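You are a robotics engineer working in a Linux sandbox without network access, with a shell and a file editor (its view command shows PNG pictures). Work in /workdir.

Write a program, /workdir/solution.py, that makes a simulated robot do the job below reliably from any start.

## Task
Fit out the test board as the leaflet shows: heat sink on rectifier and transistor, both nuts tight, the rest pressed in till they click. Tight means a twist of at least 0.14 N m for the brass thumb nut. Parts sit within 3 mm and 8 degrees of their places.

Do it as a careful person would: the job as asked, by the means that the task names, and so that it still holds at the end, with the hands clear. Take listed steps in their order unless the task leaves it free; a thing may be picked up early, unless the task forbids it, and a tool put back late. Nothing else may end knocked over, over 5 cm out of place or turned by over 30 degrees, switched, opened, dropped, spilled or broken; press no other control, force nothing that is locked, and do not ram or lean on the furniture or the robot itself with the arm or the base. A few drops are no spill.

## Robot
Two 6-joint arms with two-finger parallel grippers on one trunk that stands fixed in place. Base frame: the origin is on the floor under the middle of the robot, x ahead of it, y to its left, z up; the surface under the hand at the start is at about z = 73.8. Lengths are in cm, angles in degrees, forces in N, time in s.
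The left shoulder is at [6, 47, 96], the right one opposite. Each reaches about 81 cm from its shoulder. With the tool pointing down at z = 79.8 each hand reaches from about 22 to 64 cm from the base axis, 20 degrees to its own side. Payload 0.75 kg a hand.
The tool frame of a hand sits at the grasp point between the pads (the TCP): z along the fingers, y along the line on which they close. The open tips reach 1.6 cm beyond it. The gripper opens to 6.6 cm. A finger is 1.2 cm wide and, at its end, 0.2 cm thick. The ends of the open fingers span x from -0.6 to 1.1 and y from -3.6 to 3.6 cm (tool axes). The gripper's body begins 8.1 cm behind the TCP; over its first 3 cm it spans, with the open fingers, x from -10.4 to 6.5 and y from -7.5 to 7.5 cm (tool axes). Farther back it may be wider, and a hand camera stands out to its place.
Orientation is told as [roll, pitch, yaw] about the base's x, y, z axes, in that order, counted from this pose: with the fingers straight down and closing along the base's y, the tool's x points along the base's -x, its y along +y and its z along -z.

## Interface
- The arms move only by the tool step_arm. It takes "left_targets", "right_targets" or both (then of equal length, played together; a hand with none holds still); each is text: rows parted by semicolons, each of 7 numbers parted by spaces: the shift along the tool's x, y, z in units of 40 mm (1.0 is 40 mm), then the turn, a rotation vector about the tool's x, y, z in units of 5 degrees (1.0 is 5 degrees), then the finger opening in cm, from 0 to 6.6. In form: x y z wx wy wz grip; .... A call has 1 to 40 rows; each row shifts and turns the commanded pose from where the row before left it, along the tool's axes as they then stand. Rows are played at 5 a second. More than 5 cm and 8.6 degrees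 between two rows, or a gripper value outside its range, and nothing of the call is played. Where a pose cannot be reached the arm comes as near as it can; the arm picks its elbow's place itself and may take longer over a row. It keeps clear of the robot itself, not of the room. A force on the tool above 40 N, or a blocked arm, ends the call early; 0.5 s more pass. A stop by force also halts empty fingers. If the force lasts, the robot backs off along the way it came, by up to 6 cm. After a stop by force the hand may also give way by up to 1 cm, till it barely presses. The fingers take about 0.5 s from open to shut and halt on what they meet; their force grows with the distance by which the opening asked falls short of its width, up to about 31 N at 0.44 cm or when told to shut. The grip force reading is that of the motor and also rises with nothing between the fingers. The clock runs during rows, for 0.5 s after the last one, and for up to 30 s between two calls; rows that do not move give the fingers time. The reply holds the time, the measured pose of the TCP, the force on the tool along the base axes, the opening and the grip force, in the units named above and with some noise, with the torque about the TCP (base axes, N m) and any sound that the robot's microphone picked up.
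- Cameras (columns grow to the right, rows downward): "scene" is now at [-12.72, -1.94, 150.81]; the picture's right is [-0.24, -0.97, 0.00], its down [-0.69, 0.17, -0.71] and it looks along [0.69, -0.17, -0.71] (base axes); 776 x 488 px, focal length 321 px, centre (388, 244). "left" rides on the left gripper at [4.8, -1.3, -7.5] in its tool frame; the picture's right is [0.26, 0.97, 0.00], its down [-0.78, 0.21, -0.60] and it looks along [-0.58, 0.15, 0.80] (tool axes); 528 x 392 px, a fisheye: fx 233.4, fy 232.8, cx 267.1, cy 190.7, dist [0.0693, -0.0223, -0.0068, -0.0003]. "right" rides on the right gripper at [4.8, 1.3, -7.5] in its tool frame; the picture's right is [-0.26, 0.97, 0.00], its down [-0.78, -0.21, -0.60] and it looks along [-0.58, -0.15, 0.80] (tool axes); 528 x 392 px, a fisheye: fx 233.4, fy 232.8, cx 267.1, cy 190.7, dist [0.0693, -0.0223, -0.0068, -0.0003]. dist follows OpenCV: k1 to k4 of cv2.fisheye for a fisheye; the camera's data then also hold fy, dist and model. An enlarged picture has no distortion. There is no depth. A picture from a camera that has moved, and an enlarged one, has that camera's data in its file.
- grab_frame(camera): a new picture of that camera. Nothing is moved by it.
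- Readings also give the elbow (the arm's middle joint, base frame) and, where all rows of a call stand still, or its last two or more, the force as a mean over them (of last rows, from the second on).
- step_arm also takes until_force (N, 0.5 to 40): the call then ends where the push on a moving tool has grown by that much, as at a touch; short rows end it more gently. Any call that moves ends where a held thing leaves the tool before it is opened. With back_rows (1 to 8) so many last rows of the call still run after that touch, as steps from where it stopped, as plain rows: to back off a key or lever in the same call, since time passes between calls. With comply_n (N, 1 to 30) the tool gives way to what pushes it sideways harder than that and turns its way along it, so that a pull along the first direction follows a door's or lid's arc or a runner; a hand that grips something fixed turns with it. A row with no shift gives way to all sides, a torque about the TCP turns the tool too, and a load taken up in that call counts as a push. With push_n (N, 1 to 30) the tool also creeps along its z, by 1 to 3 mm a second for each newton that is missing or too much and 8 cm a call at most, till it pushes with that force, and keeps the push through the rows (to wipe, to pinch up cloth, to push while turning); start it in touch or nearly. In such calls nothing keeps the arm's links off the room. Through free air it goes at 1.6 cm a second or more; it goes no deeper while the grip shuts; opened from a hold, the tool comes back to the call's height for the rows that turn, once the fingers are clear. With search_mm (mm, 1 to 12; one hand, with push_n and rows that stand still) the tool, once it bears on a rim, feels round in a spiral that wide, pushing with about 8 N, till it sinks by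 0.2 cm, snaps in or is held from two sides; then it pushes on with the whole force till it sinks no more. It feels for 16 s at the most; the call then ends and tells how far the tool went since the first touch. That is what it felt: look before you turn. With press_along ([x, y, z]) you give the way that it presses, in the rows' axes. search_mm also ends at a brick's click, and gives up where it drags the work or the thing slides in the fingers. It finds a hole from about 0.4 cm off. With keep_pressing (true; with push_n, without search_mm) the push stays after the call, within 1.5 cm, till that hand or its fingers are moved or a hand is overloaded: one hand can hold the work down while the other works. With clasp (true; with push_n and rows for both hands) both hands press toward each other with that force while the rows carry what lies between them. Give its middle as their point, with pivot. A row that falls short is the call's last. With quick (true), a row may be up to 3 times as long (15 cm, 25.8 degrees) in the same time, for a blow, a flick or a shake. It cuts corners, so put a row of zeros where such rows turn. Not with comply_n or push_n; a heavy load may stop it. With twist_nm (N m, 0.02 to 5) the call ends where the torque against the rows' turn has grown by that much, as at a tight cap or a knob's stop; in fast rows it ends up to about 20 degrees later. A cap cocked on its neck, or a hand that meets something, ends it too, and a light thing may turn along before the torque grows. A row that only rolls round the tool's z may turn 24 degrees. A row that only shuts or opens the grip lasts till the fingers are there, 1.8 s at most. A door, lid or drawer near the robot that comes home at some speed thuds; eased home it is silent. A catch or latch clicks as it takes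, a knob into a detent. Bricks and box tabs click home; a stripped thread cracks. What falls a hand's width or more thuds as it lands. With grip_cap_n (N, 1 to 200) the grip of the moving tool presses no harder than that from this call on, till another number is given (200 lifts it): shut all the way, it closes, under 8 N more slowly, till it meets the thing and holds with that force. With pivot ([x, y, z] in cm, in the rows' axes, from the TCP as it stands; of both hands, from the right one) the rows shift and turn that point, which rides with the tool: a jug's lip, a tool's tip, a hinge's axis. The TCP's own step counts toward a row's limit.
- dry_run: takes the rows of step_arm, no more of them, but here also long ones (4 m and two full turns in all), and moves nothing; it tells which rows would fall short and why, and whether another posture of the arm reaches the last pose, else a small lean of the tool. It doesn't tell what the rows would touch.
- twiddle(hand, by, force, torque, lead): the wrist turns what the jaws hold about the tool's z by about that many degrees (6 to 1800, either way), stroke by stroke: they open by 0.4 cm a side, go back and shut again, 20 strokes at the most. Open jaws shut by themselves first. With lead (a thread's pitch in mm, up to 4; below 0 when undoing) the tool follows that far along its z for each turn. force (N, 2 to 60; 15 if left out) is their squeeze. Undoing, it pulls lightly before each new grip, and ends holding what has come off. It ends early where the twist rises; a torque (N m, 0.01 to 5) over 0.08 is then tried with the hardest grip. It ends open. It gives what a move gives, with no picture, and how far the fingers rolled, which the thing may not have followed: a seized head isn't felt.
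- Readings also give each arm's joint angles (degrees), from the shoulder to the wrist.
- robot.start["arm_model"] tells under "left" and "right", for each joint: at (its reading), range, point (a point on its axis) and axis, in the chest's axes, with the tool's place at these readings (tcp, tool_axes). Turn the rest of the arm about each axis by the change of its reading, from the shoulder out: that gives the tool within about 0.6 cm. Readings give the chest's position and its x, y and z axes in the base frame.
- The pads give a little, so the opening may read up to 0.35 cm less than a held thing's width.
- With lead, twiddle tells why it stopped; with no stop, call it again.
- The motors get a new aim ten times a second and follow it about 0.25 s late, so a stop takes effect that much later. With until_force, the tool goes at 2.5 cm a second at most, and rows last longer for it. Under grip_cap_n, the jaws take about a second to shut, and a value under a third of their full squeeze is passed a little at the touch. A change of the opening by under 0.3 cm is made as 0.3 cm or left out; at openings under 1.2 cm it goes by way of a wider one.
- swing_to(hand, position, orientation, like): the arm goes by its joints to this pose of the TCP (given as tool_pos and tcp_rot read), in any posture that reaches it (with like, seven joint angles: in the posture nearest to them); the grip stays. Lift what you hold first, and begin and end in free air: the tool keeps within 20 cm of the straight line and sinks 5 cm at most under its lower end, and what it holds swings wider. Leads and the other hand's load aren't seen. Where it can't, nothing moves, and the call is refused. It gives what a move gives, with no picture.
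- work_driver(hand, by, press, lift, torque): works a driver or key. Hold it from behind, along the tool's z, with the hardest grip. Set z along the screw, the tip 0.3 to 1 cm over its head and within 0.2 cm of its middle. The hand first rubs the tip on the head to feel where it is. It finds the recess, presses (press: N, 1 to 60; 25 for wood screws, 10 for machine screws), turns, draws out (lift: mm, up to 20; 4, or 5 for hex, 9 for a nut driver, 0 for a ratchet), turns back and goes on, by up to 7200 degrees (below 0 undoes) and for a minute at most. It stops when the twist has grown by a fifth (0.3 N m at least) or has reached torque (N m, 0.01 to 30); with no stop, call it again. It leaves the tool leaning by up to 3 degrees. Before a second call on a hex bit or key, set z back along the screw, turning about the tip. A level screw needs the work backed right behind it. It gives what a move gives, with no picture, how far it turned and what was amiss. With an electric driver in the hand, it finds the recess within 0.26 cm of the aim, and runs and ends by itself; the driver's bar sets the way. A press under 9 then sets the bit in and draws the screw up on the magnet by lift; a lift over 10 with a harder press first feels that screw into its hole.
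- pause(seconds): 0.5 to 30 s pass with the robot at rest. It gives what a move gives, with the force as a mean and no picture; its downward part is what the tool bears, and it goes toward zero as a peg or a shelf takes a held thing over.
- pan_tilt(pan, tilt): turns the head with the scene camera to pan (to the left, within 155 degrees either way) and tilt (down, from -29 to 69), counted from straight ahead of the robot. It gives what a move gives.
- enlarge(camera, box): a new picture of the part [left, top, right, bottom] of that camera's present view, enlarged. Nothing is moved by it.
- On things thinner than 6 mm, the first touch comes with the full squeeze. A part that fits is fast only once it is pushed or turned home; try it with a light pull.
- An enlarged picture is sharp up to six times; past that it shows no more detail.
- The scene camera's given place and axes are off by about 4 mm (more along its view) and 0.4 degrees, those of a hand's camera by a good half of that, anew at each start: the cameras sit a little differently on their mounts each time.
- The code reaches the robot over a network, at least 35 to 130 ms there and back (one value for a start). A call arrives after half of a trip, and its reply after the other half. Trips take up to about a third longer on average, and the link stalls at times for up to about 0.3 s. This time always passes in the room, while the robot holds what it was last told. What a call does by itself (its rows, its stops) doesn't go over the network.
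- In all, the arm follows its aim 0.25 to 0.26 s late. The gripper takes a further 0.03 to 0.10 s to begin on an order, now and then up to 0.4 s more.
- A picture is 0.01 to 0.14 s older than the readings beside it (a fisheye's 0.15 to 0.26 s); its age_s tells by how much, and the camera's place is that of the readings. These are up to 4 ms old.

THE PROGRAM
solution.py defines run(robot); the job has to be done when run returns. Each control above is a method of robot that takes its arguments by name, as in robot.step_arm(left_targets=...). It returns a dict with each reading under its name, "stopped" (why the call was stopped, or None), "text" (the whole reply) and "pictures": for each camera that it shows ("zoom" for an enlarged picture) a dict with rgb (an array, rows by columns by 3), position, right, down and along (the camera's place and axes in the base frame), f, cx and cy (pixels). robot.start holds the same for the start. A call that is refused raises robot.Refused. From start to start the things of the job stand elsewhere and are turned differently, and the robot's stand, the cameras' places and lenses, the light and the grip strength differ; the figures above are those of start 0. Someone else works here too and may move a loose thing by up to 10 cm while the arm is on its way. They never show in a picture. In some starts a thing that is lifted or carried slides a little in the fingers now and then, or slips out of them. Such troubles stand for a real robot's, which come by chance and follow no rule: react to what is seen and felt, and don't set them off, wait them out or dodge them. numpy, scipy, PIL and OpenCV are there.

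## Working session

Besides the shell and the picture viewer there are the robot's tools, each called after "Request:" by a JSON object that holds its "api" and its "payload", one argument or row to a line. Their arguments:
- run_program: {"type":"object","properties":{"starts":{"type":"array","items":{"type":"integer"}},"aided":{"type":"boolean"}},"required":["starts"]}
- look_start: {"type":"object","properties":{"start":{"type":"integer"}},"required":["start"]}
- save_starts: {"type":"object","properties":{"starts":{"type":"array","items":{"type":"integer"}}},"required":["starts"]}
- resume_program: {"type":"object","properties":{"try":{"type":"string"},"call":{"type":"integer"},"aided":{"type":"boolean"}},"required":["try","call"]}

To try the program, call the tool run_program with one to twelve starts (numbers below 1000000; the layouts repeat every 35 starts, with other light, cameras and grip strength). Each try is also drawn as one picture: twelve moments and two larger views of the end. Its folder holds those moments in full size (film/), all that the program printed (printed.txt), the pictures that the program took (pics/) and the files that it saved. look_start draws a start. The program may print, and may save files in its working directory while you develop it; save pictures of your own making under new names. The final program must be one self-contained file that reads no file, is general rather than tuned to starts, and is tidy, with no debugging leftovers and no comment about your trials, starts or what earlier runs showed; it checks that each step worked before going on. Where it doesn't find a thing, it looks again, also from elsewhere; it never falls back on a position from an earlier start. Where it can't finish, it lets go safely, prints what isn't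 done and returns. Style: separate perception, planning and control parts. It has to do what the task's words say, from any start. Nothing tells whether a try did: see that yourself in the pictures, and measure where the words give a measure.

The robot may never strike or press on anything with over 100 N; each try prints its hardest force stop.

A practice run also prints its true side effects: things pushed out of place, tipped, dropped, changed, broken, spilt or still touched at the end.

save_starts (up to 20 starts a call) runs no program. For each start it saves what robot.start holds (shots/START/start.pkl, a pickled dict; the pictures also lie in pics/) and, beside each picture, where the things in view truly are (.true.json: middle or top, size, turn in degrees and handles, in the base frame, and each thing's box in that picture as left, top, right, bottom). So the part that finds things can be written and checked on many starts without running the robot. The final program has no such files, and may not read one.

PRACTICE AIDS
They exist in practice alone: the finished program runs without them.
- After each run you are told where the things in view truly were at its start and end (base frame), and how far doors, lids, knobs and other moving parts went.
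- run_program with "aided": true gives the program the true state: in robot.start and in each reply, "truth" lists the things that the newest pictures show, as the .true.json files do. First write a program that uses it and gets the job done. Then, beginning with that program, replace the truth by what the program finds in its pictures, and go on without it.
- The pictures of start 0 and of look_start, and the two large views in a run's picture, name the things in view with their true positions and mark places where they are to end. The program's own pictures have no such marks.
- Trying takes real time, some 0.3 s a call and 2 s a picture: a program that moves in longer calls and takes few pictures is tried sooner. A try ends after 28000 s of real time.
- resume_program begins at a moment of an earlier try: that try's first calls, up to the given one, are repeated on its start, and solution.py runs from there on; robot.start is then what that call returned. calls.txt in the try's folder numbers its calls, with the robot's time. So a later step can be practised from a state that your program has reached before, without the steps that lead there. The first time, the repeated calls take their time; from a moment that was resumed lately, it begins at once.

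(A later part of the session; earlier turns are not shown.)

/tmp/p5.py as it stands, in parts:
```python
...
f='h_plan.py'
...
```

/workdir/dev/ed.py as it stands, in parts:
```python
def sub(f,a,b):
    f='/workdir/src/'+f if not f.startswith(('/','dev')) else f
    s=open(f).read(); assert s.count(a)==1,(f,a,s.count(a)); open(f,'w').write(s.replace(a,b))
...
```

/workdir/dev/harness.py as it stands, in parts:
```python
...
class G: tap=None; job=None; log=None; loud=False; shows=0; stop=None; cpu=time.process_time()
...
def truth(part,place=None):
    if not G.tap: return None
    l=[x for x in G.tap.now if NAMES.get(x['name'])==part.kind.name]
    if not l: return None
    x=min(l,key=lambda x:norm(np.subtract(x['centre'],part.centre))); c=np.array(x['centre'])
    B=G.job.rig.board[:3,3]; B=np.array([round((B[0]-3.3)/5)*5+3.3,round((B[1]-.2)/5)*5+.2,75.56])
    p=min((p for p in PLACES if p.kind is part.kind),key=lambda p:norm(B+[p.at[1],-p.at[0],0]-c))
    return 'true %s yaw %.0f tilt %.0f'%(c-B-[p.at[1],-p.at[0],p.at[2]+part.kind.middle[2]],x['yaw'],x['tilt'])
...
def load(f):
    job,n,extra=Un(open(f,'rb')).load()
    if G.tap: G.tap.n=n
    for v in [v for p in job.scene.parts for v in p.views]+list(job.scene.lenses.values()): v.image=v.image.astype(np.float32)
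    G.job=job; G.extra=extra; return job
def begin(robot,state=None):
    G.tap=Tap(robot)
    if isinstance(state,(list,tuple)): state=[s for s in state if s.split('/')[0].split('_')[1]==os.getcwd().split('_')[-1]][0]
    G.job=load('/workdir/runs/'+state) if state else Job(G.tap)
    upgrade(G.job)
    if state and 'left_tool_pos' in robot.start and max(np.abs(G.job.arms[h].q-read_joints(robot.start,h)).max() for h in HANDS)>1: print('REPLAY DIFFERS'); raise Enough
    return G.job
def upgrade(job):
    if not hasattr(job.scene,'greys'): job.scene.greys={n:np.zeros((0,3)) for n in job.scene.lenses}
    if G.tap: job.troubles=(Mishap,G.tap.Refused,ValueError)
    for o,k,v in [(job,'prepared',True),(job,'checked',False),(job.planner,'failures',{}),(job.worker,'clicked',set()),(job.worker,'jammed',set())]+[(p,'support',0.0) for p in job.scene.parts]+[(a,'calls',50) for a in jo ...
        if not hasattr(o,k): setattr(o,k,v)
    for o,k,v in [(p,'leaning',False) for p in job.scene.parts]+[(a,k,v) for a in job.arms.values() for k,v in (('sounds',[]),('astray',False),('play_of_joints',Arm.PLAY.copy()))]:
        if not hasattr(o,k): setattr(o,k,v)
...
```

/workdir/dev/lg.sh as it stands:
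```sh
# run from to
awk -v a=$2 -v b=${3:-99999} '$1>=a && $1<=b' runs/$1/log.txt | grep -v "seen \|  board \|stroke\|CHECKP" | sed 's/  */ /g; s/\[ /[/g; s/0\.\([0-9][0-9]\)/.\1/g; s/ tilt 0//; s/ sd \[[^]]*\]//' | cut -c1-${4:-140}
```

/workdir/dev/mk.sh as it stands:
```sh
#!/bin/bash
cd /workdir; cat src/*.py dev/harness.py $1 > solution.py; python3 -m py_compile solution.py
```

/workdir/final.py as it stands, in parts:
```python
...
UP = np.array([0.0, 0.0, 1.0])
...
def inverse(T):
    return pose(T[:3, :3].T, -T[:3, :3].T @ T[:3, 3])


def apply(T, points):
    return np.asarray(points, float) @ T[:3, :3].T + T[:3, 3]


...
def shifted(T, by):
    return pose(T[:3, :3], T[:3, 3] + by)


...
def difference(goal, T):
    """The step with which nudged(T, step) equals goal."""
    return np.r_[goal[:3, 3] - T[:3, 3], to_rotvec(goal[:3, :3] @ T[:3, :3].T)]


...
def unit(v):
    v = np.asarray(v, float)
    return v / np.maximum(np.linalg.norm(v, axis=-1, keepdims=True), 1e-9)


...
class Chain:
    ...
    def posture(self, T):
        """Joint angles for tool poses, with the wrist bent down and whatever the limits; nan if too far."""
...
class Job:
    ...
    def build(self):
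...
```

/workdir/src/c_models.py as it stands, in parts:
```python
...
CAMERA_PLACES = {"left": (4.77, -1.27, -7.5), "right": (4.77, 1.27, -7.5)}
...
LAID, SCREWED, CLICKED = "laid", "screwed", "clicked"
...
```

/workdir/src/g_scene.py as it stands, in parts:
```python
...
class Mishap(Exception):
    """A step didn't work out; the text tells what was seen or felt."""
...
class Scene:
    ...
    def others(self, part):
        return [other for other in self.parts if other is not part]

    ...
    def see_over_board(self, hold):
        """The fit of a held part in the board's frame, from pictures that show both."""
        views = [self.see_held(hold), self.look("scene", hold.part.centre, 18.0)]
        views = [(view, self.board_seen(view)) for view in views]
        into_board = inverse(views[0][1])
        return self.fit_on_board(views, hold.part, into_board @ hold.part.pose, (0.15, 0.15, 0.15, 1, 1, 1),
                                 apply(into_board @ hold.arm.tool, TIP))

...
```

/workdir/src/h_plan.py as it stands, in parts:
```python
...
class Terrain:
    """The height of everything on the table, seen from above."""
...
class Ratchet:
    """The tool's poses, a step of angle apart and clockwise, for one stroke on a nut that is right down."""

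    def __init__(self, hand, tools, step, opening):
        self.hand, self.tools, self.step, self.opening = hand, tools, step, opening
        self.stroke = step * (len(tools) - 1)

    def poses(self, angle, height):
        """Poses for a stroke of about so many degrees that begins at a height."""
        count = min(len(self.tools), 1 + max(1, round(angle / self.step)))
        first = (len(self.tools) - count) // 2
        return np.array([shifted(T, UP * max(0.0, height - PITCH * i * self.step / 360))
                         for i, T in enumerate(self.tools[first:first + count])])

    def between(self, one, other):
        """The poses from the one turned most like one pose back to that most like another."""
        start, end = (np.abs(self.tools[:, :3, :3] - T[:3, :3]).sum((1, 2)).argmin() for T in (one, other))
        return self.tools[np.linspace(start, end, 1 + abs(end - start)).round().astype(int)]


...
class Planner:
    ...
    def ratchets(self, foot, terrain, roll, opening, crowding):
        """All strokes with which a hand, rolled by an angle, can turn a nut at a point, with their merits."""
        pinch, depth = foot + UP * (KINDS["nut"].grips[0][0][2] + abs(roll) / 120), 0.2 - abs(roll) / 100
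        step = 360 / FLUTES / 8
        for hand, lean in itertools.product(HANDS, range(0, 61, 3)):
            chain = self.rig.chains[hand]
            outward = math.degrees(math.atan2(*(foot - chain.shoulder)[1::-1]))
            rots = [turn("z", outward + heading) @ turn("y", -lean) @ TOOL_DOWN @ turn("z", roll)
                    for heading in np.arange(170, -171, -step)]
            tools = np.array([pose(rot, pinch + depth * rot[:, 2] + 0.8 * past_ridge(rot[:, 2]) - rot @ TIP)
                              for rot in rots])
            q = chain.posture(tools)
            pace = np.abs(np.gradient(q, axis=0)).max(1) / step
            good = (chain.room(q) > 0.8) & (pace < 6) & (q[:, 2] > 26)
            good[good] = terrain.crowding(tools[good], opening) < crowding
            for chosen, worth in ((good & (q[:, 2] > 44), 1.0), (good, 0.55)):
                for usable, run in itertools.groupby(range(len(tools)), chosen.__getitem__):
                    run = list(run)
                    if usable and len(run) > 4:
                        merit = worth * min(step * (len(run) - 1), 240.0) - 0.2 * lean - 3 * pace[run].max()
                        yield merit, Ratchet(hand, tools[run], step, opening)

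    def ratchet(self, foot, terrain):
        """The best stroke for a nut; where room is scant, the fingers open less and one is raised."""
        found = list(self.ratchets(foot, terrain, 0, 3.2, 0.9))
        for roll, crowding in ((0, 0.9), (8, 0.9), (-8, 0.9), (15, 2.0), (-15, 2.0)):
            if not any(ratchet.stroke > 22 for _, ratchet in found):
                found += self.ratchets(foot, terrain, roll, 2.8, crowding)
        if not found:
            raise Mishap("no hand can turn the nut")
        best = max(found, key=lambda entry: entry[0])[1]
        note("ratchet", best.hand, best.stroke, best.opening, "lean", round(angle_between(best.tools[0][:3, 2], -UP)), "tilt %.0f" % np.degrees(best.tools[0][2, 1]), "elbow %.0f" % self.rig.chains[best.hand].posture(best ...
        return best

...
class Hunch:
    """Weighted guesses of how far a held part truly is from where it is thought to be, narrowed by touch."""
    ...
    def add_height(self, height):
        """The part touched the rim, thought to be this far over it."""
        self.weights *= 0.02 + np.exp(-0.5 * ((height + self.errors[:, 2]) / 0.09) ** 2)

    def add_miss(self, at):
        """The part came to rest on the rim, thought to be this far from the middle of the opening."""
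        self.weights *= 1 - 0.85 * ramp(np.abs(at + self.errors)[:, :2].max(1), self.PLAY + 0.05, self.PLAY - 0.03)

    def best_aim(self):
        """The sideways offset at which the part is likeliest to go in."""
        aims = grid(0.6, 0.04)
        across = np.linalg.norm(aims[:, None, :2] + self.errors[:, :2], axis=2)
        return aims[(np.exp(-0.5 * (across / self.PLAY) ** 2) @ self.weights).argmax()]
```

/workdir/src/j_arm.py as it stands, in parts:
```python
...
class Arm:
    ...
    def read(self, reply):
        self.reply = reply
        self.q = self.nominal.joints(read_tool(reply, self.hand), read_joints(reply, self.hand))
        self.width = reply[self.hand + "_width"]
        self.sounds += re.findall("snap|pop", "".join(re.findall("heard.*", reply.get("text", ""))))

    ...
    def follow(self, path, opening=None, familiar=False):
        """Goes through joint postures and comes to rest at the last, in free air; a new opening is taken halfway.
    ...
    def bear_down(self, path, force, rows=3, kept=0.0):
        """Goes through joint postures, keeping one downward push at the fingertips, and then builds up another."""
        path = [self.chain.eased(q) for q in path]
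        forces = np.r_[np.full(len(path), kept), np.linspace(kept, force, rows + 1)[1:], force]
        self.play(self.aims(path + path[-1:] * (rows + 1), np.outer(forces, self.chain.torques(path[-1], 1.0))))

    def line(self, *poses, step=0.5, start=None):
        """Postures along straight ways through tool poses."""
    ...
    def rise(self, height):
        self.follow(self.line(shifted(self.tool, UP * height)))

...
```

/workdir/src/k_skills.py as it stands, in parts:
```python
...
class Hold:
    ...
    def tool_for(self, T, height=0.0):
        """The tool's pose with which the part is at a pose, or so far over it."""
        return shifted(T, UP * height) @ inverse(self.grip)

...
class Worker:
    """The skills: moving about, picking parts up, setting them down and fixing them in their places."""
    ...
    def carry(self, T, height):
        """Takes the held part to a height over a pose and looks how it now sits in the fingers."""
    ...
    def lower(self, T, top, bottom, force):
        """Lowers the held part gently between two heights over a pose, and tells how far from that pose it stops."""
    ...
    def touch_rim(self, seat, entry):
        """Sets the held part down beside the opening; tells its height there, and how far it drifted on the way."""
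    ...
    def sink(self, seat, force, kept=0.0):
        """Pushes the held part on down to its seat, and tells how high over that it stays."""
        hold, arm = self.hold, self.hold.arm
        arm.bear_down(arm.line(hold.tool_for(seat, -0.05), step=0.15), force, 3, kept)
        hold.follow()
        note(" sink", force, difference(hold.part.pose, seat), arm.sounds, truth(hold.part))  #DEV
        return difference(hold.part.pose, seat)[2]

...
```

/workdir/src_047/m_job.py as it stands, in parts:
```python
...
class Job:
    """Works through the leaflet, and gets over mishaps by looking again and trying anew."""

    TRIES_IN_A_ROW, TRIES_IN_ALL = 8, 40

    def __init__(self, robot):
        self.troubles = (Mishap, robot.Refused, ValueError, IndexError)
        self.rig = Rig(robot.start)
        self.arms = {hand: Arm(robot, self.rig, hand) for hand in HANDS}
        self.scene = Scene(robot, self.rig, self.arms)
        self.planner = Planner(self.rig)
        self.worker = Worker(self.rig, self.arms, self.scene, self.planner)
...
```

```bash
cd /workdir && bash dev/lg.sh 047_start474 44 200 130 | grep -v "flat\|width\|examine\|in hand" | head -90
```

```text
45 survey: missing []
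47 plan rectifier left final cost 3.3 w 2.8 lean 30 30 room 3 28
56 arrive [.07 -.12 -.07] [-.09 -.08 .29]
63 on board rectifier [-.01 -.00 .05 .25 .07 .04] sup .98 len 22.0 true [-.10 .10 .74] yaw 90
64 rim [-.45 .00] -> [.15 -.16] z -.08 true [-.40 -.20 .44] yaw 90
65 peck [.00 .00] -> [.13 .05] drop .10 [-.02 -.32 -.31] true [.10 .00 .34] yaw 89
66 on [.13 .00] drop .09 true [.10 .00 .34] yaw 90 tilt 1
67 peck [-.04 .00] -> [-.22 .08] drop .00 [-.20 .09 -.03] true [-.30 .00 .44] yaw 90
68 peck [-.04 .00] -> [.20 -.04] drop .03 [-.05 -.46 -.08] true [.20 -.10 .34] yaw 90
69 peck [-.04 .00] -> [-.05 .07] drop .10 [.03 -.22 -.04] true [-.10 .00 .34] yaw 90
70 on [-.00 .05] drop .09 true [.00 .00 .34] yaw 90
71 peck [-.04 -.08] -> [-.05 -.03] drop .08 [-.13 -.13 -.03] true [-.10 -.10 .34] yaw 90
72 on [-.04 -.05] drop .08 true [-.10 -.10 .34] yaw 90
73 peck [-.04 -.04] -> [-.07 -.09] drop .05 [-.04 -.08 -.05] true [-.10 -.10 .34] yaw 90
76 on board rectifier [-.01 .01 .06 .22 -.02 .09] sup .98 len 21.9 true [.00 .00 1.14] yaw 90
77 rim [-.45 -.00] -> [-.06 -.17] z -.11 true [-.50 -.20 .44] yaw 89
78 peck [.00 .00] -> [.34 .04] drop .02 [-.06 -.41 -.13] true [.30 .00 .44] yaw 90
79 peck [.00 .00] -> [.03 -.04] drop .13 [-.12 -.26 -.33] true [.00 -.10 .24] yaw 89
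80 on [.04 -.05] drop .14 true [.00 -.10 .24] yaw 90
81 peck [-.04 .04] -> [-.08 .12] drop .11 [-.03 -.08 -.02] true [-.10 .10 .34] yaw 90
82 on [-.04 .07] drop .13 true [-.10 .10 .34] yaw 90
83 peck [-.08 -.04] -> [-.08 -.08] drop .07 [-.12 -.17 -.29] true [-.10 -.10 .34] yaw 90
84 peck [.08 .04] -> [.01 .10] drop .12 [-.23 .02 -.09] true [.00 .10 .24] yaw 90
85 on [.05 .10] drop .12 true [.00 .10 .24] yaw 90
86 peck [.08 -.08] -> [.08 -.04] drop .11 [-.05 -.18 -.28] true [.00 -.10 .34] yaw 90
87 on [.10 -.06] drop .12 true [.00 -.10 .34] yaw 90
90 on board rectifier [.01 .01 .18 .19 .00 -.05] sup .98 len 21.9 true [.00 -.10 1.14] yaw 89
91 rim [-.45 .00] -> [.33 -.13] z -.01 true [-.10 -.20 .34] yaw 90
92 peck [.00 .00] -> [.03 .05] drop .10 [-.08 -.16 -.20] true [.00 .00 .24] yaw 90
93 on [.04 .04] drop .10 true [.00 .00 .24] yaw 90
94 peck [-.04 -.04] -> [-.03 -.07] drop .07 [-.16 -.18 -.20] true [-.10 -.10 .34] yaw 90
95 peck [-.04 .04] -> [-.04 .09] drop .11 [-.13 -.05 -.16] true [-.10 .10 .34] yaw 90
96 on [.00 .03] drop .07 true [.00 .00 .34] yaw 90 tilt 1
97 peck [-.12 .04] -> [-.18 -.08] drop -.03 [-.35 -.06 -.28] true [-.20 -.10 .44] yaw 90
98 peck [.12 -.04] -> [.50 .00] drop -.01 [-.06 -.57 -.30] true [.50 .00 .44] yaw 90
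99 peck [.12 -.04] -> [-.06 .05] drop .08 [-.16 .10 -.06] true [-.10 .00 .24] yaw 90
99 MISHAP the rectifier didn't go into its place ['advance', 'bring', 'lay', 'set_in', 'feel_way_in']
105 put down [-.01 -.33 -.18]
120 survey: missing []
120 plan rectifier left final cost 2.0 w 2.8 lean 20 20 room 5 29
123 arrive [.04 .02 -.03] [.15 -.25 -.34]
131 on board rectifier [.02 -.03 .19 -.00 .01 -.00] sup .99 len 9.1 true [.10 -.30 1.34] yaw 180
132 rim [-.01 -.45] -> [.21 -.09] z -.08 true [.20 -.60 .44] yaw 180
133 peck [.00 .00] -> [-.01 .22] drop -.02 [-.06 -.11 .15] true [.00 .20 .44] yaw 180
134 peck [.00 .00] -> [-.02 -.23] drop -.02 [.08 -.22 .01] true [.00 -.30 .44] yaw 180
135 peck [.00 .00] -> [.06 .19] drop -.00 [.06 -.08 .43] true [.00 .20 .44] yaw -180
136 peck [.00 .00] -> [-.10 -.13] drop -.01 [.02 .03 -.02] true [-.10 -.10 .44] yaw 180
137 peck [.00 .00] -> [.17 .09] drop -.02 [.05 -.16 .40] true [.20 .10 .44] yaw -180
138 peck [.00 .00] -> [.06 -.10] drop -.02 [.14 -.33 .01] true [.00 -.10 .44] yaw 180
141 on board rectifier [.01 -.03 .16 .13 .10 -.17] sup .94 len 9.3 true [.10 .10 1.04] yaw 180
142 rim [-.01 -.45] -> [.22 -.14] z -.14 true [.20 -.60 .44] yaw 180
143 peck [.00 .00] -> [.09 .05] drop -.03 [-.05 -.08 .25] true [.10 .00 .44] yaw -180
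144 peck [-.04 -.04] -> [.05 -.06] drop -.01 [.10 -.37 .32] true [.10 -.10 .44] yaw -180
145 peck [-.08 .00] -> [-.06 .11] drop -.03 [.21 -.00 .37] true [.00 .10 .44] yaw -180
146 peck [-.08 -.08] -> [-.16 -.18] drop -.02 [.04 -.13 -.02] true [-.10 -.20 .44] yaw 180
147 peck [-.08 -.04] -> [-.16 .01] drop -.01 [.09 .10 .41] true [-.10 .00 .44] yaw -180
148 peck [.00 -.08] -> [.04 -.09] drop .00 [.14 -.07 .53] true [.00 -.10 .44] yaw -179
151 on board rectifier [.00 -.03 .14 .22 -.01 -.16] sup .93 len 9.1 true [.00 -.10 .94] yaw 180
152 rim [-.00 -.45] -> [.21 -.26] z -.13 true [.20 -.80 .44] yaw -180
153 peck [.00 .00] -> [-.01 -.01] drop .00 [-.07 -.05 .35] true [.00 -.10 .44] yaw -180
154 peck [.00 .00] -> [.09 -.02] drop -.01 [-.04 .04 .45] true [.10 -.10 .44] yaw -180
155 peck [-.08 .00] -> [-.13 .08] drop .02 [.28 .02 .46] true [-.10 .00 .34] yaw -180
156 peck [-.04 -.12] -> [.15 .09] drop .01 [.25 .05 .73] true [.20 .00 .34] yaw -180
157 peck [-.04 -.12] -> [.04 -.39] drop -.01 [-.12 -.16 .33] true [.10 -.50 .44] yaw -180
158 peck [-.04 -.12] -> [.07 -.27] drop -.02 [-.03 .00 .27] true [.10 -.30 .44] yaw 180
158 MISHAP the rectifier didn't go into its place ['advance', 'bring', 'lay', 'set_in', 'feel_way_in']
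165 put down [.11 -.05 -.16]
180 survey: missing []
180 plan rectifier left final cost 1.8 w 2.8 lean 20 20 room 8 26
185 arrive [-.01 -.07 -.02] [-.06 -.37 -.24]
189 would collide or not reach
192 on board rectifier [-.02 .00 .02 .05 .51 .26] sup .98 len 19.5 true [-.20 .20 1.04] yaw 90 tilt 1
193 rim [.45 -.00] -> [.06 -.08] z -.02 true [.50 -.10 .44] yaw 90 tilt 1
194 peck [.00 .00] -> [.04 -.09] drop .01 [-.10 -.31 -.16] true [.00 -.10 .34] yaw 90 tilt 1
195 peck [.00 .08] -> [.00 .15] drop .00 [-.25 .04 .29] true [.00 .10 .44] yaw 90 tilt 1
196 peck [-.04 .00] -> [.07 -.00] drop .00 [-.11 -.01 -.18] true [.00 -.10 .34] yaw 90 tilt 1
197 peck [-.08 .00] -> [-.25 -.05] drop -.01 [-.17 .02 -.19] true [-.30 -.10 .44] yaw 90 tilt 1
198 peck [-.08 .04] -> [.17 .05] drop .00 [-.15 -.24 -.20] true [.20 .00 .34] yaw 90 tilt 1
199 peck [-.08 .04] -> [-.16 .13] drop -.01 [.10 -.09 -.28] true [-.20 .10 .44] yaw 90
```

```bash
cd /workdir && python3 - <<'E'
exec(open('/workdir/dev/ed.py').read())
sub('h_plan.py','''            for chosen, worth in ((good & (q[:, 2] > 44), 1.0), (good, 0.55)):
''','''            for chosen, worth in ((good & (q[:, 2] > 44), 1.0), (good & (q[:, 2] > 35), 0.55), (good, 0.15)):
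''')
sub('h_plan.py','''            if not any(ratchet.stroke > 22 for _, ratchet in found):
''','''            if not any(merit > 8 for merit, _ in found):
''')
sub('m_job.py','TRIES_IN_A_ROW, TRIES_IN_ALL = 8, 40','TRIES_IN_A_ROW, TRIES_IN_ALL = 15, 60')
E
cat > dev/r7.py <<'E'
import sys; exec(open('/workdir/dev/lib.py').read()); os.chdir('/tmp')
LOG=[]
def note(*a,**k): LOG.append(a)
for d in sorted(sum([glob.glob('/workdir/runs/'+p) for p in sys.argv[1:]],[]),key=lambda d:int(d.split('start')[1])%35):
    n=[int(l.split()[0]) for l in open(d+'/log.txt') if ' ratchet ' in l]
    if not n: continue
    cps=sorted(int(f.split('/cp')[1][:-4]) for f in glob.glob(d+'/cp*.pkl')); c=max(c for c in cps if c<=n[0])
    job=load(d+'/cp%d.pkl'%c); upgrade(job); out=[]
    for w in job.worker.wrenches.values():
        t=Terrain(job.rig.board,job.scene.others(w.nut)); LOG.clear(); r=job.planner.ratchet(w.foot,t); a=LOG[-1]
        q=job.rig.chains[r.hand].posture(r.tools); pace=(np.abs(np.gradient(q,axis=0)).max(1)/r.step).max()
        if r.stroke<60: out.append('%s %.0f o%s l%s %s %s p%.1f'%(a[1],a[2],a[3],a[5],a[6],a[7],pace))
    if out: print(int(d.split('start')[1])%35,d.split('/')[-1],out,flush=True)
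E
OMP_NUM_THREADS=1 timeout 560 python3 dev/r7.py '047_*' '045_*' '044_*'
```

```text
0 047_start455 ['right 37 o2.8 l51 tilt 6 elbow 44 p4.5']
0 044_start385 ['left 42 o2.8 l36 tilt 5 elbow 36 p1.9']
2 047_start457 ['right 31 o2.8 l54 tilt 12 elbow 44 p5.6']
2 045_start422 ['right 25 o3.2 l54 tilt 0 elbow 44 p5.4']
4 047_start459 ['left 42 o2.8 l33 tilt 0 elbow 45 p1.9']
4 044_start389 ['right 34 o3.2 l51 tilt 0 elbow 44 p4.4']
6 045_start426 ['right 39 o3.2 l51 tilt 0 elbow 44 p4.7']
8 045_start428 ['left 48 o3.2 l51 tilt 0 elbow 46 p5.4']
9 047_start464 ['left 31 o2.8 l48 tilt 11 elbow 44 p3.4']
9 045_start429 ['left 25 o2.8 l48 tilt 11 elbow 45 p3.3']
15 045_start435 ['right 31 o2.8 l51 tilt 12 elbow 45 p4.3']
15 045_start400 ['right 31 o2.8 l51 tilt 6 elbow 44 p4.3']
```

```bash
cd /workdir && python3 - <<'E'
exec(open('/workdir/dev/ed.py').read())
sub('h_plan.py','''            for chosen, worth in ((good & (q[:, 2] > 44), 1.0), (good & (q[:, 2] > 35), 0.55), (good, 0.15)):
''','''            for chosen, ease in ((good & (q[:, 2] > 44), 1.0), (good & (q[:, 2] > 35), 0.55), (good, 0.15)):
''')
sub('h_plan.py','''                        merit = worth * min(step * (len(run) - 1), 240.0) - 0.2 * lean - 3 * pace[run].max()
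                        yield merit, Ratchet(hand, tools[run], step, opening)
''','''                        ratchet = Ratchet(hand, tools[run], step, opening, ease)
                        yield ratchet.worth - 0.2 * lean - 3 * pace[run].max(), ratchet
''')
sub('h_plan.py','if not any(merit > 8 for merit, _ in found):','if not any(ratchet.worth > 22 for _, ratchet in found):')
sub('h_plan.py','''for one stroke on a nut that is right down."""

    def __init__(self, hand, tools, step, opening):
        self.hand, self.tools, self.step, self.opening = hand, tools, step, opening
        self.stroke = step * (len(tools) - 1)
''','''for one stroke on a nut that is right down.

    ease is less than 1 where the arm is so stretched that it moves unsteadily.
    """

    def __init__(self, hand, tools, step, opening, ease):
        self.hand, self.tools, self.step, self.opening = hand, tools, step, opening
        self.stroke = step * (len(tools) - 1)
        self.worth = ease * min(self.stroke, 240.0)
''')
E
sed -i 's/if r.stroke<60:/if r.stroke<60 or r.opening<3:/' dev/r7.py; OMP_NUM_THREADS=1 timeout 560 python3 dev/r7.py '047_*' '04[54]_start*[389]' 
cat > dev/x3.py <<'E'
def feel_way_in(self, place, goal):
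    hold, arm = self.hold, self.hold.arm
    seat = self.rig.board @ goal
    self.carry(seat, place.entry + 1.6)
    enough = min(0.33, 0.75 * place.entry); G.pecks=0
    for _ in range(2):
        arm.follow(arm.line(shifted(arm.tool, UP * 0.3), hold.tool_for(seat, place.entry + 0.6)))
        hold.follow()
        fit = self.scene.see_over_board(hold)
        frame = hold.part.pose @ inverse(fit.pose)
        seat = frame @ goal
        hunch = Hunch(frame[:3, :3] @ fit.covariance[:3, :3] @ frame[:3, :3].T, unit(hold.part.centre - apply(arm.tool, CAMERA_PLACES[arm.hand])))
        rim, drift = self.touch_rim(seat, place.entry)
        hunch.add_height(rim - place.entry + 0.04)
        for count in range(6):
            aim = hunch.best_aim(); G.pecks+=1
            above = shifted(seat, aim - drift)
            off = self.lower(above, rim + 0.4, rim - 0.12, self.TOUCH) + aim - drift
            note(" peck", aim[:2], "->", off[:2], "drop %.2f" % (rim - off[2]), truth(hold.part, place))
            push = self.NUDGE if place.fixing == CLICKED else self.TOUCH
            v=G.var
            if v=='A' and 0.08 < rim - off[2] < enough or v!='A' and rim-off[2]<enough:
                if v=='A': arm.bear_down(arm.line(hold.tool_for(above, rim - 0.45), step=0.15), push)
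                else:
                    r,dep,f={'B':(0.12,0.3,2.5),'C':(0.22,0.3,2.5),'D':(0.22,0.12,1.0)}[v]
                    mid=hold.tool_for(shifted(seat,(aim+off*(1,1,0))/2),rim-dep)
                    ring=[shifted(mid,r*min(1,(i+2)/10)*np.array([math.cos(i*math.pi/4),math.sin(i*math.pi/4),0])) for i in range(16)]
                    arm.bear_down(arm.chain.posture(np.array(ring+[mid])),push,kept=f)
                hold.follow()
                off = difference(hold.part.pose, seat)[:3]
                note("  on", v, off[:2], "drop %.2f" % (rim - off[2]), truth(hold.part, place))
                enough = max(0.2, enough - 0.04 * (count > 0))
            if rim - off[2] > enough:
                return shifted(seat, off * (1, 1, 0) + UP * (rim - place.entry))
            hunch.add_miss(off)
            rim = min(max(rim, off[2] - 0.1), place.entry + 0.3)
            drift += (off - aim) * (1, 1, 0) / (count + 3) * (v=='A')
    raise Mishap(f"the {hold.part.kind.name} didn't go into its place")
Worker.feel_way_in=feel_way_in
_lay=Worker.lay
def lay(self,place,goal):
    out=[]
    for v in 'ABCD'*3:
        G.var=v
        try:
            seat=self.feel_way_in(place,goal); z=self.sink(seat,self.TOUCH); r='%s%d%s'%(v,G.pecks,'!'*(z>0.22))
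        except Slip: raise
        except Mishap as e:
            r=v+'X'
            if 'slipped' in str(e) or 'turned' in str(e) or 'stopped' in str(e): print(place.kind.name,*out); raise
        note('TRIAL',place.kind.name,r,truth(self.hold.part)); out.append(r); self.hold.arm.rise(place.entry+1.0)
    print(place.kind.name,*sorted(out)); G.var='C'; G.done=getattr(G,'done',set())|{place}
    _lay(self,place,goal)
Worker.lay=lambda s,p,g:(_lay if p in getattr(G,'done',()) else lay)(s,p,g)
def run(robot):
    G.max_mishaps=3; G.var='A'; G.stop=lambda job:sum(bool(p.place) for p in job.scene.parts)>=3
    try:
        job=begin(robot); job.build()
    except Enough as e: pass
E
bash dev/mk.sh dev/x3.py
```

```text
0 047_start455 ['right 31 o3.2 l51 tilt 0 elbow 46 p4.5']
2 047_start457 ['right 14 o3.2 l60 tilt 0 elbow 45 p1.2']
3 047_start458 ['left 65 o2.8 l24 tilt 0 elbow 35 p1.4']
4 047_start459 ['right 31 o3.2 l51 tilt 0 elbow 46 p4.4']
4 044_start389 ['right 34 o3.2 l51 tilt 0 elbow 44 p4.4']
8 045_start428 ['left 48 o3.2 l51 tilt 0 elbow 46 p5.4']
9 047_start464 ['left 31 o2.8 l48 tilt 11 elbow 44 p3.4']
9 045_start429 ['left 25 o2.8 l48 tilt 11 elbow 45 p3.3']
```

Request:
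{"api": "run_program", "payload": {
  "starts": [474,459,457,400],
  "aided": true
}}

```text
start 474: the program crashed; ended at 182 s after 64 calls; force stops 0; side effects: tb bridge is still touched; picture: runs/048_start474/film.png
truly, at the start (base frame, cm): bridge rectifier middle [25.7, -11.3, 74.4], turned 39.0 degrees; power transistor middle [26.8, -0.2, 74.4], turned 90.0 degrees; long heat sink middle [30.6, 12.2, 75.0], turned -86.0 degrees; choke coil middle [37.3, -13.7, 74.7], turned 20.0 degrees; black box capacitor middle [33.9, -21.3, 74.6], turned -23.0 degrees; black box capacitor middle [40.9, 31.9, 75.1], turned -64.0 degrees; grey box capacitor middle [44.9, -17.2, 74.9], turned 98.0 degrees; small transformer middle [25.9, -29.7, 74.8], turned -178.0 degrees; yellow box capacitor middle [33.5, -4.1, 74.4], turned 176.0 degrees; plug-in relay middle [40.6, -27.8, 74.8], turned -101.0 degrees; blue can capacitor middle [32.0, 2.0, 74.6], turned 128.0 degrees; blue can capacitor middle [34.2, -7.9, 74.6], turned 172.0 degrees; purple can capacitor middle [40.8, 38.6, 74.4], turned -16.0 degrees; fuse carrier middle [43.5, -33.1, 74.1], turned 27.0 degrees; control card middle [26.8, -21.9, 74.2], turned -48.0 degrees; round buzzer middle [43.4, -12.4, 74.5], turned -111.0 degrees
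truly, at the end (base frame, cm): bridge rectifier middle [49.3, 15.6, 76.2], turned 90.0 degrees; power transistor middle [26.8, -0.2, 74.4], turned 90.0 degrees; long heat sink middle [30.6, 12.2, 75.0], turned -86.0 degrees; choke coil middle [37.3, -13.7, 74.7], turned 20.0 degrees; black box capacitor middle [33.9, -21.3, 74.6], turned -23.0 degrees; black box capacitor middle [40.9, 31.9, 75.1], turned -64.0 degrees; grey box capacitor middle [44.9, -17.2, 74.9], turned 98.0 degrees; small transformer middle [25.9, -29.7, 74.8], turned -178.0 degrees; yellow box capacitor middle [33.5, -4.1, 74.4], turned 176.0 degrees; plug-in relay middle [40.6, -27.8, 74.8], turned -101.0 degrees; blue can capacitor middle [32.0, 2.0, 74.6], turned 128.0 degrees; blue can capacitor middle [34.2, -7.9, 74.6], turned 172.0 degrees; purple can capacitor middle [40.8, 38.6, 74.4], turned -16.0 degrees; fuse carrier middle [43.5, -33.1, 74.1], turned 27.0 degrees; control card middle [26.8, -21.9, 74.2], turned -48.0 degrees; round buzzer middle [43.4, -12.4, 74.5], turned -111.0 degrees
Traceback (most recent call last):
  File "solution.py", line 2958, in run
    job=begin(robot); job.build()
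                      ~~~~~~~~~^^
  File "solution.py", line 2757, in build
    self.advance()
    ~~~~~~~~~~~~^^
  File "solution.py", line 2745, in advance
    self.bring(self.planner.next_place(step, [part for part in self.scene.parts if part.place]))
    ~~~~~~~~~~^^^^^^^^^^^^^^^^^^^^^^^^^^^^^^^^^^^^^^^^^^^^^^^^^^^^^^^^^^^^^^^^^^^^^^^^^^^^^^^^^^
  File "solution.py", line 2706, in bring
    fix(place, inverse(self.rig.board) @ transfer.end)
    ~~~^^^^^^^^^^^^^^^^^^^^^^^^^^^^^^^^^^^^^^^^^^^^^^^
  File "solution.py", line 2954, in <lambda>
    Worker.lay=lambda s,p,g:(_lay if p in getattr(G,'done',()) else lay)(s,p,g)
                            ~~~~~~~~~~~~~~~~~~~~~~~~~~~~~~~~~~~~~~~~~~~~^^^^^^^
  File "solution.py", line 2946, in lay
    seat=self.feel_way_in(place,goal); z=self.sink(seat,self.TOUCH); r='%s%d%s'%(v,G.pecks,'!'*(z>0.22))
                                                                                           ~~~^^~~~~~~~
TypeError: can't multiply sequence by non-int of type 'numpy.bool'

start 459: the program crashed; ended at 208 s after 78 calls; force stops 0; side effects: tb bridge is still touched; picture: runs/048_start459/film.png
truly, at the start (base frame, cm): bridge rectifier middle [53.4, -21.8, 74.4], turned -138.0 degrees; power transistor middle [49.4, 30.9, 74.4], turned -62.0 degrees; long heat sink middle [41.6, 2.1, 75.0], turned -85.0 degrees; choke coil middle [54.6, -28.6, 74.7], turned -17.0 degrees; black box capacitor middle [39.8, -32.5, 74.6], turned 48.0 degrees; black box capacitor middle [42.5, 32.8, 74.6], turned 69.0 degrees; grey box capacitor middle [49.8, -15.2, 74.9], turned 178.0 degrees; small transformer middle [54.8, -34.7, 74.8], turned 165.0 degrees; yellow box capacitor middle [37.2, 11.9, 74.4], turned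 26.0 degrees; plug-in relay middle [40.9, -12.7, 74.8], turned -96.0 degrees; blue can capacitor middle [40.6, -8.8, 74.6], turned -110.0 degrees; blue can capacitor middle [35.6, -7.0, 74.6], turned 52.0 degrees; purple can capacitor middle [38.1, 27.2, 74.4], turned -14.0 degrees; fuse carrier middle [45.0, -22.5, 74.4], turned -170.0 degrees; control card middle [46.0, -33.8, 74.1], turned 108.0 degrees; round buzzer middle [44.6, -10.0, 74.5], turned -96.0 degrees
truly, at the end (base frame, cm): bridge rectifier middle [59.3, 10.6, 76.2], turned 180.0 degrees; power transistor middle [49.4, 30.9, 74.4], turned -62.0 degrees; long heat sink middle [41.6, 2.1, 75.0], turned -85.0 degrees; choke coil middle [54.6, -28.6, 74.7], turned -17.0 degrees; black box capacitor middle [39.8, -32.5, 74.6], turned 48.0 degrees; black box capacitor middle [42.5, 32.8, 74.6], turned 69.0 degrees; grey box capacitor middle [49.8, -15.2, 74.9], turned 178.0 degrees; small transformer middle [54.8, -34.7, 74.8], turned 165.0 degrees; yellow box capacitor middle [37.2, 11.9, 74.4], turned 26.0 degrees; plug-in relay middle [40.9, -12.7, 74.8], turned -96.0 degrees; blue can capacitor middle [40.6, -8.8, 74.6], turned -110.0 degrees; blue can capacitor middle [35.6, -7.0, 74.6], turned 52.0 degrees; purple can capacitor middle [38.1, 27.2, 74.4], turned -14.0 degrees; fuse carrier middle [45.0, -22.5, 74.4], turned -170.0 degrees; control card middle [46.0, -33.8, 74.1], turned 108.0 degrees; round buzzer middle [44.6, -10.0, 74.5], turned -96.0 degrees
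Traceback (most recent call last):
  File "solution.py", line 2958, in run
    job=begin(robot); job.build()
                      ~~~~~~~~~^^
  File "solution.py", line 2757, in build
    self.advance()
    ~~~~~~~~~~~~^^
  File "solution.py", line 2745, in advance
    self.bring(self.planner.next_place(step, [part for part in self.scene.parts if part.place]))
    ~~~~~~~~~~^^^^^^^^^^^^^^^^^^^^^^^^^^^^^^^^^^^^^^^^^^^^^^^^^^^^^^^^^^^^^^^^^^^^^^^^^^^^^^^^^^
  File "solution.py", line 2706, in bring
    fix(place, inverse(self.rig.board) @ transfer.end)
    ~~~^^^^^^^^^^^^^^^^^^^^^^^^^^^^^^^^^^^^^^^^^^^^^^^
  File "solution.py", line 2954, in <lambda>
    Worker.lay=lambda s,p,g:(_lay if p in getattr(G,'done',()) else lay)(s,p,g)
                            ~~~~~~~~~~~~~~~~~~~~~~~~~~~~~~~~~~~~~~~~~~~~^^^^^^^
  File "solution.py", line 2946, in lay
    seat=self.feel_way_in(place,goal); z=self.sink(seat,self.TOUCH); r='%s%d%s'%(v,G.pecks,'!'*(z>0.22))
                                                                                           ~~~^^~~~~~~~
TypeError: can't multiply sequence by non-int of type 'numpy.bool'

start 457: the program crashed; ended at 164 s after 62 calls; force stops 0; side effects: tb switch is still touched; picture: runs/048_start457/film.png
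truly, at the start (base frame, cm): bridge rectifier middle [53.3, -15.2, 74.4], turned -22.0 degrees; power transistor middle [56.1, 18.7, 74.4], turned 55.0 degrees; long heat sink middle [43.4, 1.7, 75.0], turned -92.0 degrees; choke coil middle [46.9, -29.6, 74.7], turned 81.0 degrees; black box capacitor middle [45.0, -9.3, 74.6], turned -147.0 degrees; black box capacitor middle [50.1, 19.1, 74.6], turned -174.0 degrees; grey box capacitor middle [39.4, -20.2, 74.9], turned 69.0 degrees; small transformer middle [55.8, -40.9, 74.8], turned 51.0 degrees; yellow box capacitor middle [47.7, 12.7, 74.4], turned 16.0 degrees; plug-in relay middle [62.1, -18.6, 74.8], turned -44.0 degrees; blue can capacitor middle [44.8, 19.9, 74.6], turned 113.0 degrees; blue can capacitor middle [51.5, -46.6, 74.3], turned -150.0 degrees; purple can capacitor middle [44.9, 25.1, 74.4], turned 133.0 degrees; fuse carrier middle [44.0, -37.8, 74.4], turned 123.0 degrees; control card middle [48.6, -22.4, 74.2], turned -1.0 degrees; round buzzer middle [56.5, -33.5, 74.5], turned 24.0 degrees
truly, at the end (base frame, cm): bridge rectifier middle [53.3, -15.2, 74.4], turned -22.0 degrees; power transistor middle [64.3, 1.2, 76.2], turned 90.0 degrees; long heat sink middle [43.4, 1.7, 75.0], turned -92.0 degrees; choke coil middle [46.9, -29.6, 74.7], turned 81.0 degrees; black box capacitor middle [45.0, -9.3, 74.6], turned -147.0 degrees; black box capacitor middle [50.1, 19.1, 74.6], turned -174.0 degrees; grey box capacitor middle [39.4, -20.2, 74.9], turned 69.0 degrees; small transformer middle [55.8, -40.9, 74.8], turned 51.0 degrees; yellow box capacitor middle [47.7, 12.7, 74.4], turned 16.0 degrees; plug-in relay middle [62.1, -18.6, 74.8], turned -44.0 degrees; blue can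 capacitor middle [44.8, 19.9, 74.6], turned 113.0 degrees; blue can capacitor middle [51.5, -46.6, 74.3], turned -150.0 degrees; purple can capacitor middle [44.9, 25.1, 74.4], turned 133.0 degrees; fuse carrier middle [44.0, -37.8, 74.4], turned 123.0 degrees; control card middle [48.6, -22.4, 74.2], turned -1.0 degrees; round buzzer middle [56.5, -33.5, 74.5], turned 24.0 degrees
Traceback (most recent call last):
  File "solution.py", line 2958, in run
    job=begin(robot); job.build()
                      ~~~~~~~~~^^
  File "solution.py", line 2757, in build
    self.advance()
    ~~~~~~~~~~~~^^
  File "solution.py", line 2745, in advance
    self.bring(self.planner.next_place(step, [part for part in self.scene.parts if part.place]))
    ~~~~~~~~~~^^^^^^^^^^^^^^^^^^^^^^^^^^^^^^^^^^^^^^^^^^^^^^^^^^^^^^^^^^^^^^^^^^^^^^^^^^^^^^^^^^
  File "solution.py", line 2706, in bring
    fix(place, inverse(self.rig.board) @ transfer.end)
    ~~~^^^^^^^^^^^^^^^^^^^^^^^^^^^^^^^^^^^^^^^^^^^^^^^
  File "solution.py", line 2954, in <lambda>
    Worker.lay=lambda s,p,g:(_lay if p in getattr(G,'done',()) else lay)(s,p,g)
                            ~~~~~~~~~~~~~~~~~~~~~~~~~~~~~~~~~~~~~~~~~~~~^^^^^^^
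  File "solution.py", line 2946, in lay
    seat=self.feel_way_in(place,goal); z=self.sink(seat,self.TOUCH); r='%s%d%s'%(v,G.pecks,'!'*(z>0.22))
                                                                                           ~~~^^~~~~~~~
TypeError: can't multiply sequence by non-int of type 'numpy.bool'

start 400: the program crashed; ended at 166 s after 62 calls; force stops 0; side effects: tb switch is still touched; picture: runs/048_start400/film.png
truly, at the start (base frame, cm): bridge rectifier middle [52.6, -17.5, 74.4], turned 84.0 degrees; power transistor middle [41.5, 25.8, 74.4], turned -107.0 degrees; long heat sink middle [44.0, 3.5, 75.0], turned -69.0 degrees; choke coil middle [60.7, -14.1, 74.7], turned 158.0 degrees; black box capacitor middle [44.5, -9.1, 74.6], turned 21.0 degrees; black box capacitor middle [57.4, 13.7, 74.6], turned 14.0 degrees; grey box capacitor middle [59.7, -25.5, 74.9], turned 34.0 degrees; small transformer middle [45.3, -13.9, 75.1], turned 92.0 degrees; yellow box capacitor middle [50.8, 14.6, 74.4], turned 83.0 degrees; plug-in relay middle [48.6, -23.6, 74.8], turned -62.0 degrees; blue can capacitor middle [45.8, 20.4, 74.6], turned -39.0 degrees; blue can capacitor middle [42.0, -18.8, 74.6], turned 35.0 degrees; purple can capacitor middle [41.0, 21.4, 74.4], turned -168.0 degrees; fuse carrier middle [43.1, -38.8, 74.3], turned 154.0 degrees; control card middle [53.4, -43.1, 73.9], turned 160.0 degrees; round buzzer middle [54.1, -30.6, 74.5], turned -135.0 degrees
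truly, at the end (base frame, cm): bridge rectifier middle [52.6, -17.5, 74.4], turned 84.0 degrees; power transistor middle [64.3, 1.2, 76.2], turned -90.0 degrees; long heat sink middle [44.0, 3.5, 75.0], turned -69.0 degrees; choke coil middle [60.7, -14.1, 74.7], turned 158.0 degrees; black box capacitor middle [44.5, -9.1, 74.6], turned 21.0 degrees; black box capacitor middle [57.4, 13.7, 74.6], turned 14.0 degrees; grey box capacitor middle [59.7, -25.5, 74.9], turned 34.0 degrees; small transformer middle [45.3, -13.9, 75.1], turned 92.0 degrees; yellow box capacitor middle [50.8, 14.6, 74.4], turned 83.0 degrees; plug-in relay middle [48.6, -23.6, 74.8], turned -62.0 degrees; blue can capacitor middle [45.8, 20.4, 74.6], turned -39.0 degrees; blue can capacitor middle [42.0, -18.8, 74.6], turned 35.0 degrees; purple can capacitor middle [41.0, 21.4, 74.4], turned -168.0 degrees; fuse carrier middle [43.1, -38.8, 74.3], turned 154.0 degrees; control card middle [53.4, -43.1, 73.9], turned 160.0 degrees; round buzzer middle [54.1, -30.6, 74.5], turned -135.0 degrees
Traceback (most recent call last):
  File "solution.py", line 2958, in run
    job=begin(robot); job.build()
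                      ~~~~~~~~~^^
  File "solution.py", line 2757, in build
    self.advance()
    ~~~~~~~~~~~~^^
  File "solution.py", line 2745, in advance
    self.bring(self.planner.next_place(step, [part for part in self.scene.parts if part.place]))
    ~~~~~~~~~~^^^^^^^^^^^^^^^^^^^^^^^^^^^^^^^^^^^^^^^^^^^^^^^^^^^^^^^^^^^^^^^^^^^^^^^^^^^^^^^^^^
  File "solution.py", line 2706, in bring
    fix(place, inverse(self.rig.board) @ transfer.end)
    ~~~^^^^^^^^^^^^^^^^^^^^^^^^^^^^^^^^^^^^^^^^^^^^^^^
  File "solution.py", line 2954, in <lambda>
    Worker.lay=lambda s,p,g:(_lay if p in getattr(G,'done',()) else lay)(s,p,g)
                            ~~~~~~~~~~~~~~~~~~~~~~~~~~~~~~~~~~~~~~~~~~~~^^^^^^^
  File "solution.py", line 2946, in lay
    seat=self.feel_way_in(place,goal); z=self.sink(seat,self.TOUCH); r='%s%d%s'%(v,G.pecks,'!'*(z>0.22))
                                                                                           ~~~^^~~~~~~~
TypeError: can't multiply sequence by non-int of type 'numpy.bool'
```

```bash
cd /workdir && sed -i "s/'!'\*(z>0.22)/'!'*int(z>0.22)/" dev/x3.py && sed -i 's/    except Enough as e: pass/    except Enough as e: pass\n    except Exception as e:\n        import traceback; print(traceback.format_exc()[-400:])/' dev/x3.py && bash dev/mk.sh dev/x3.py
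```

```text
(no output)
```

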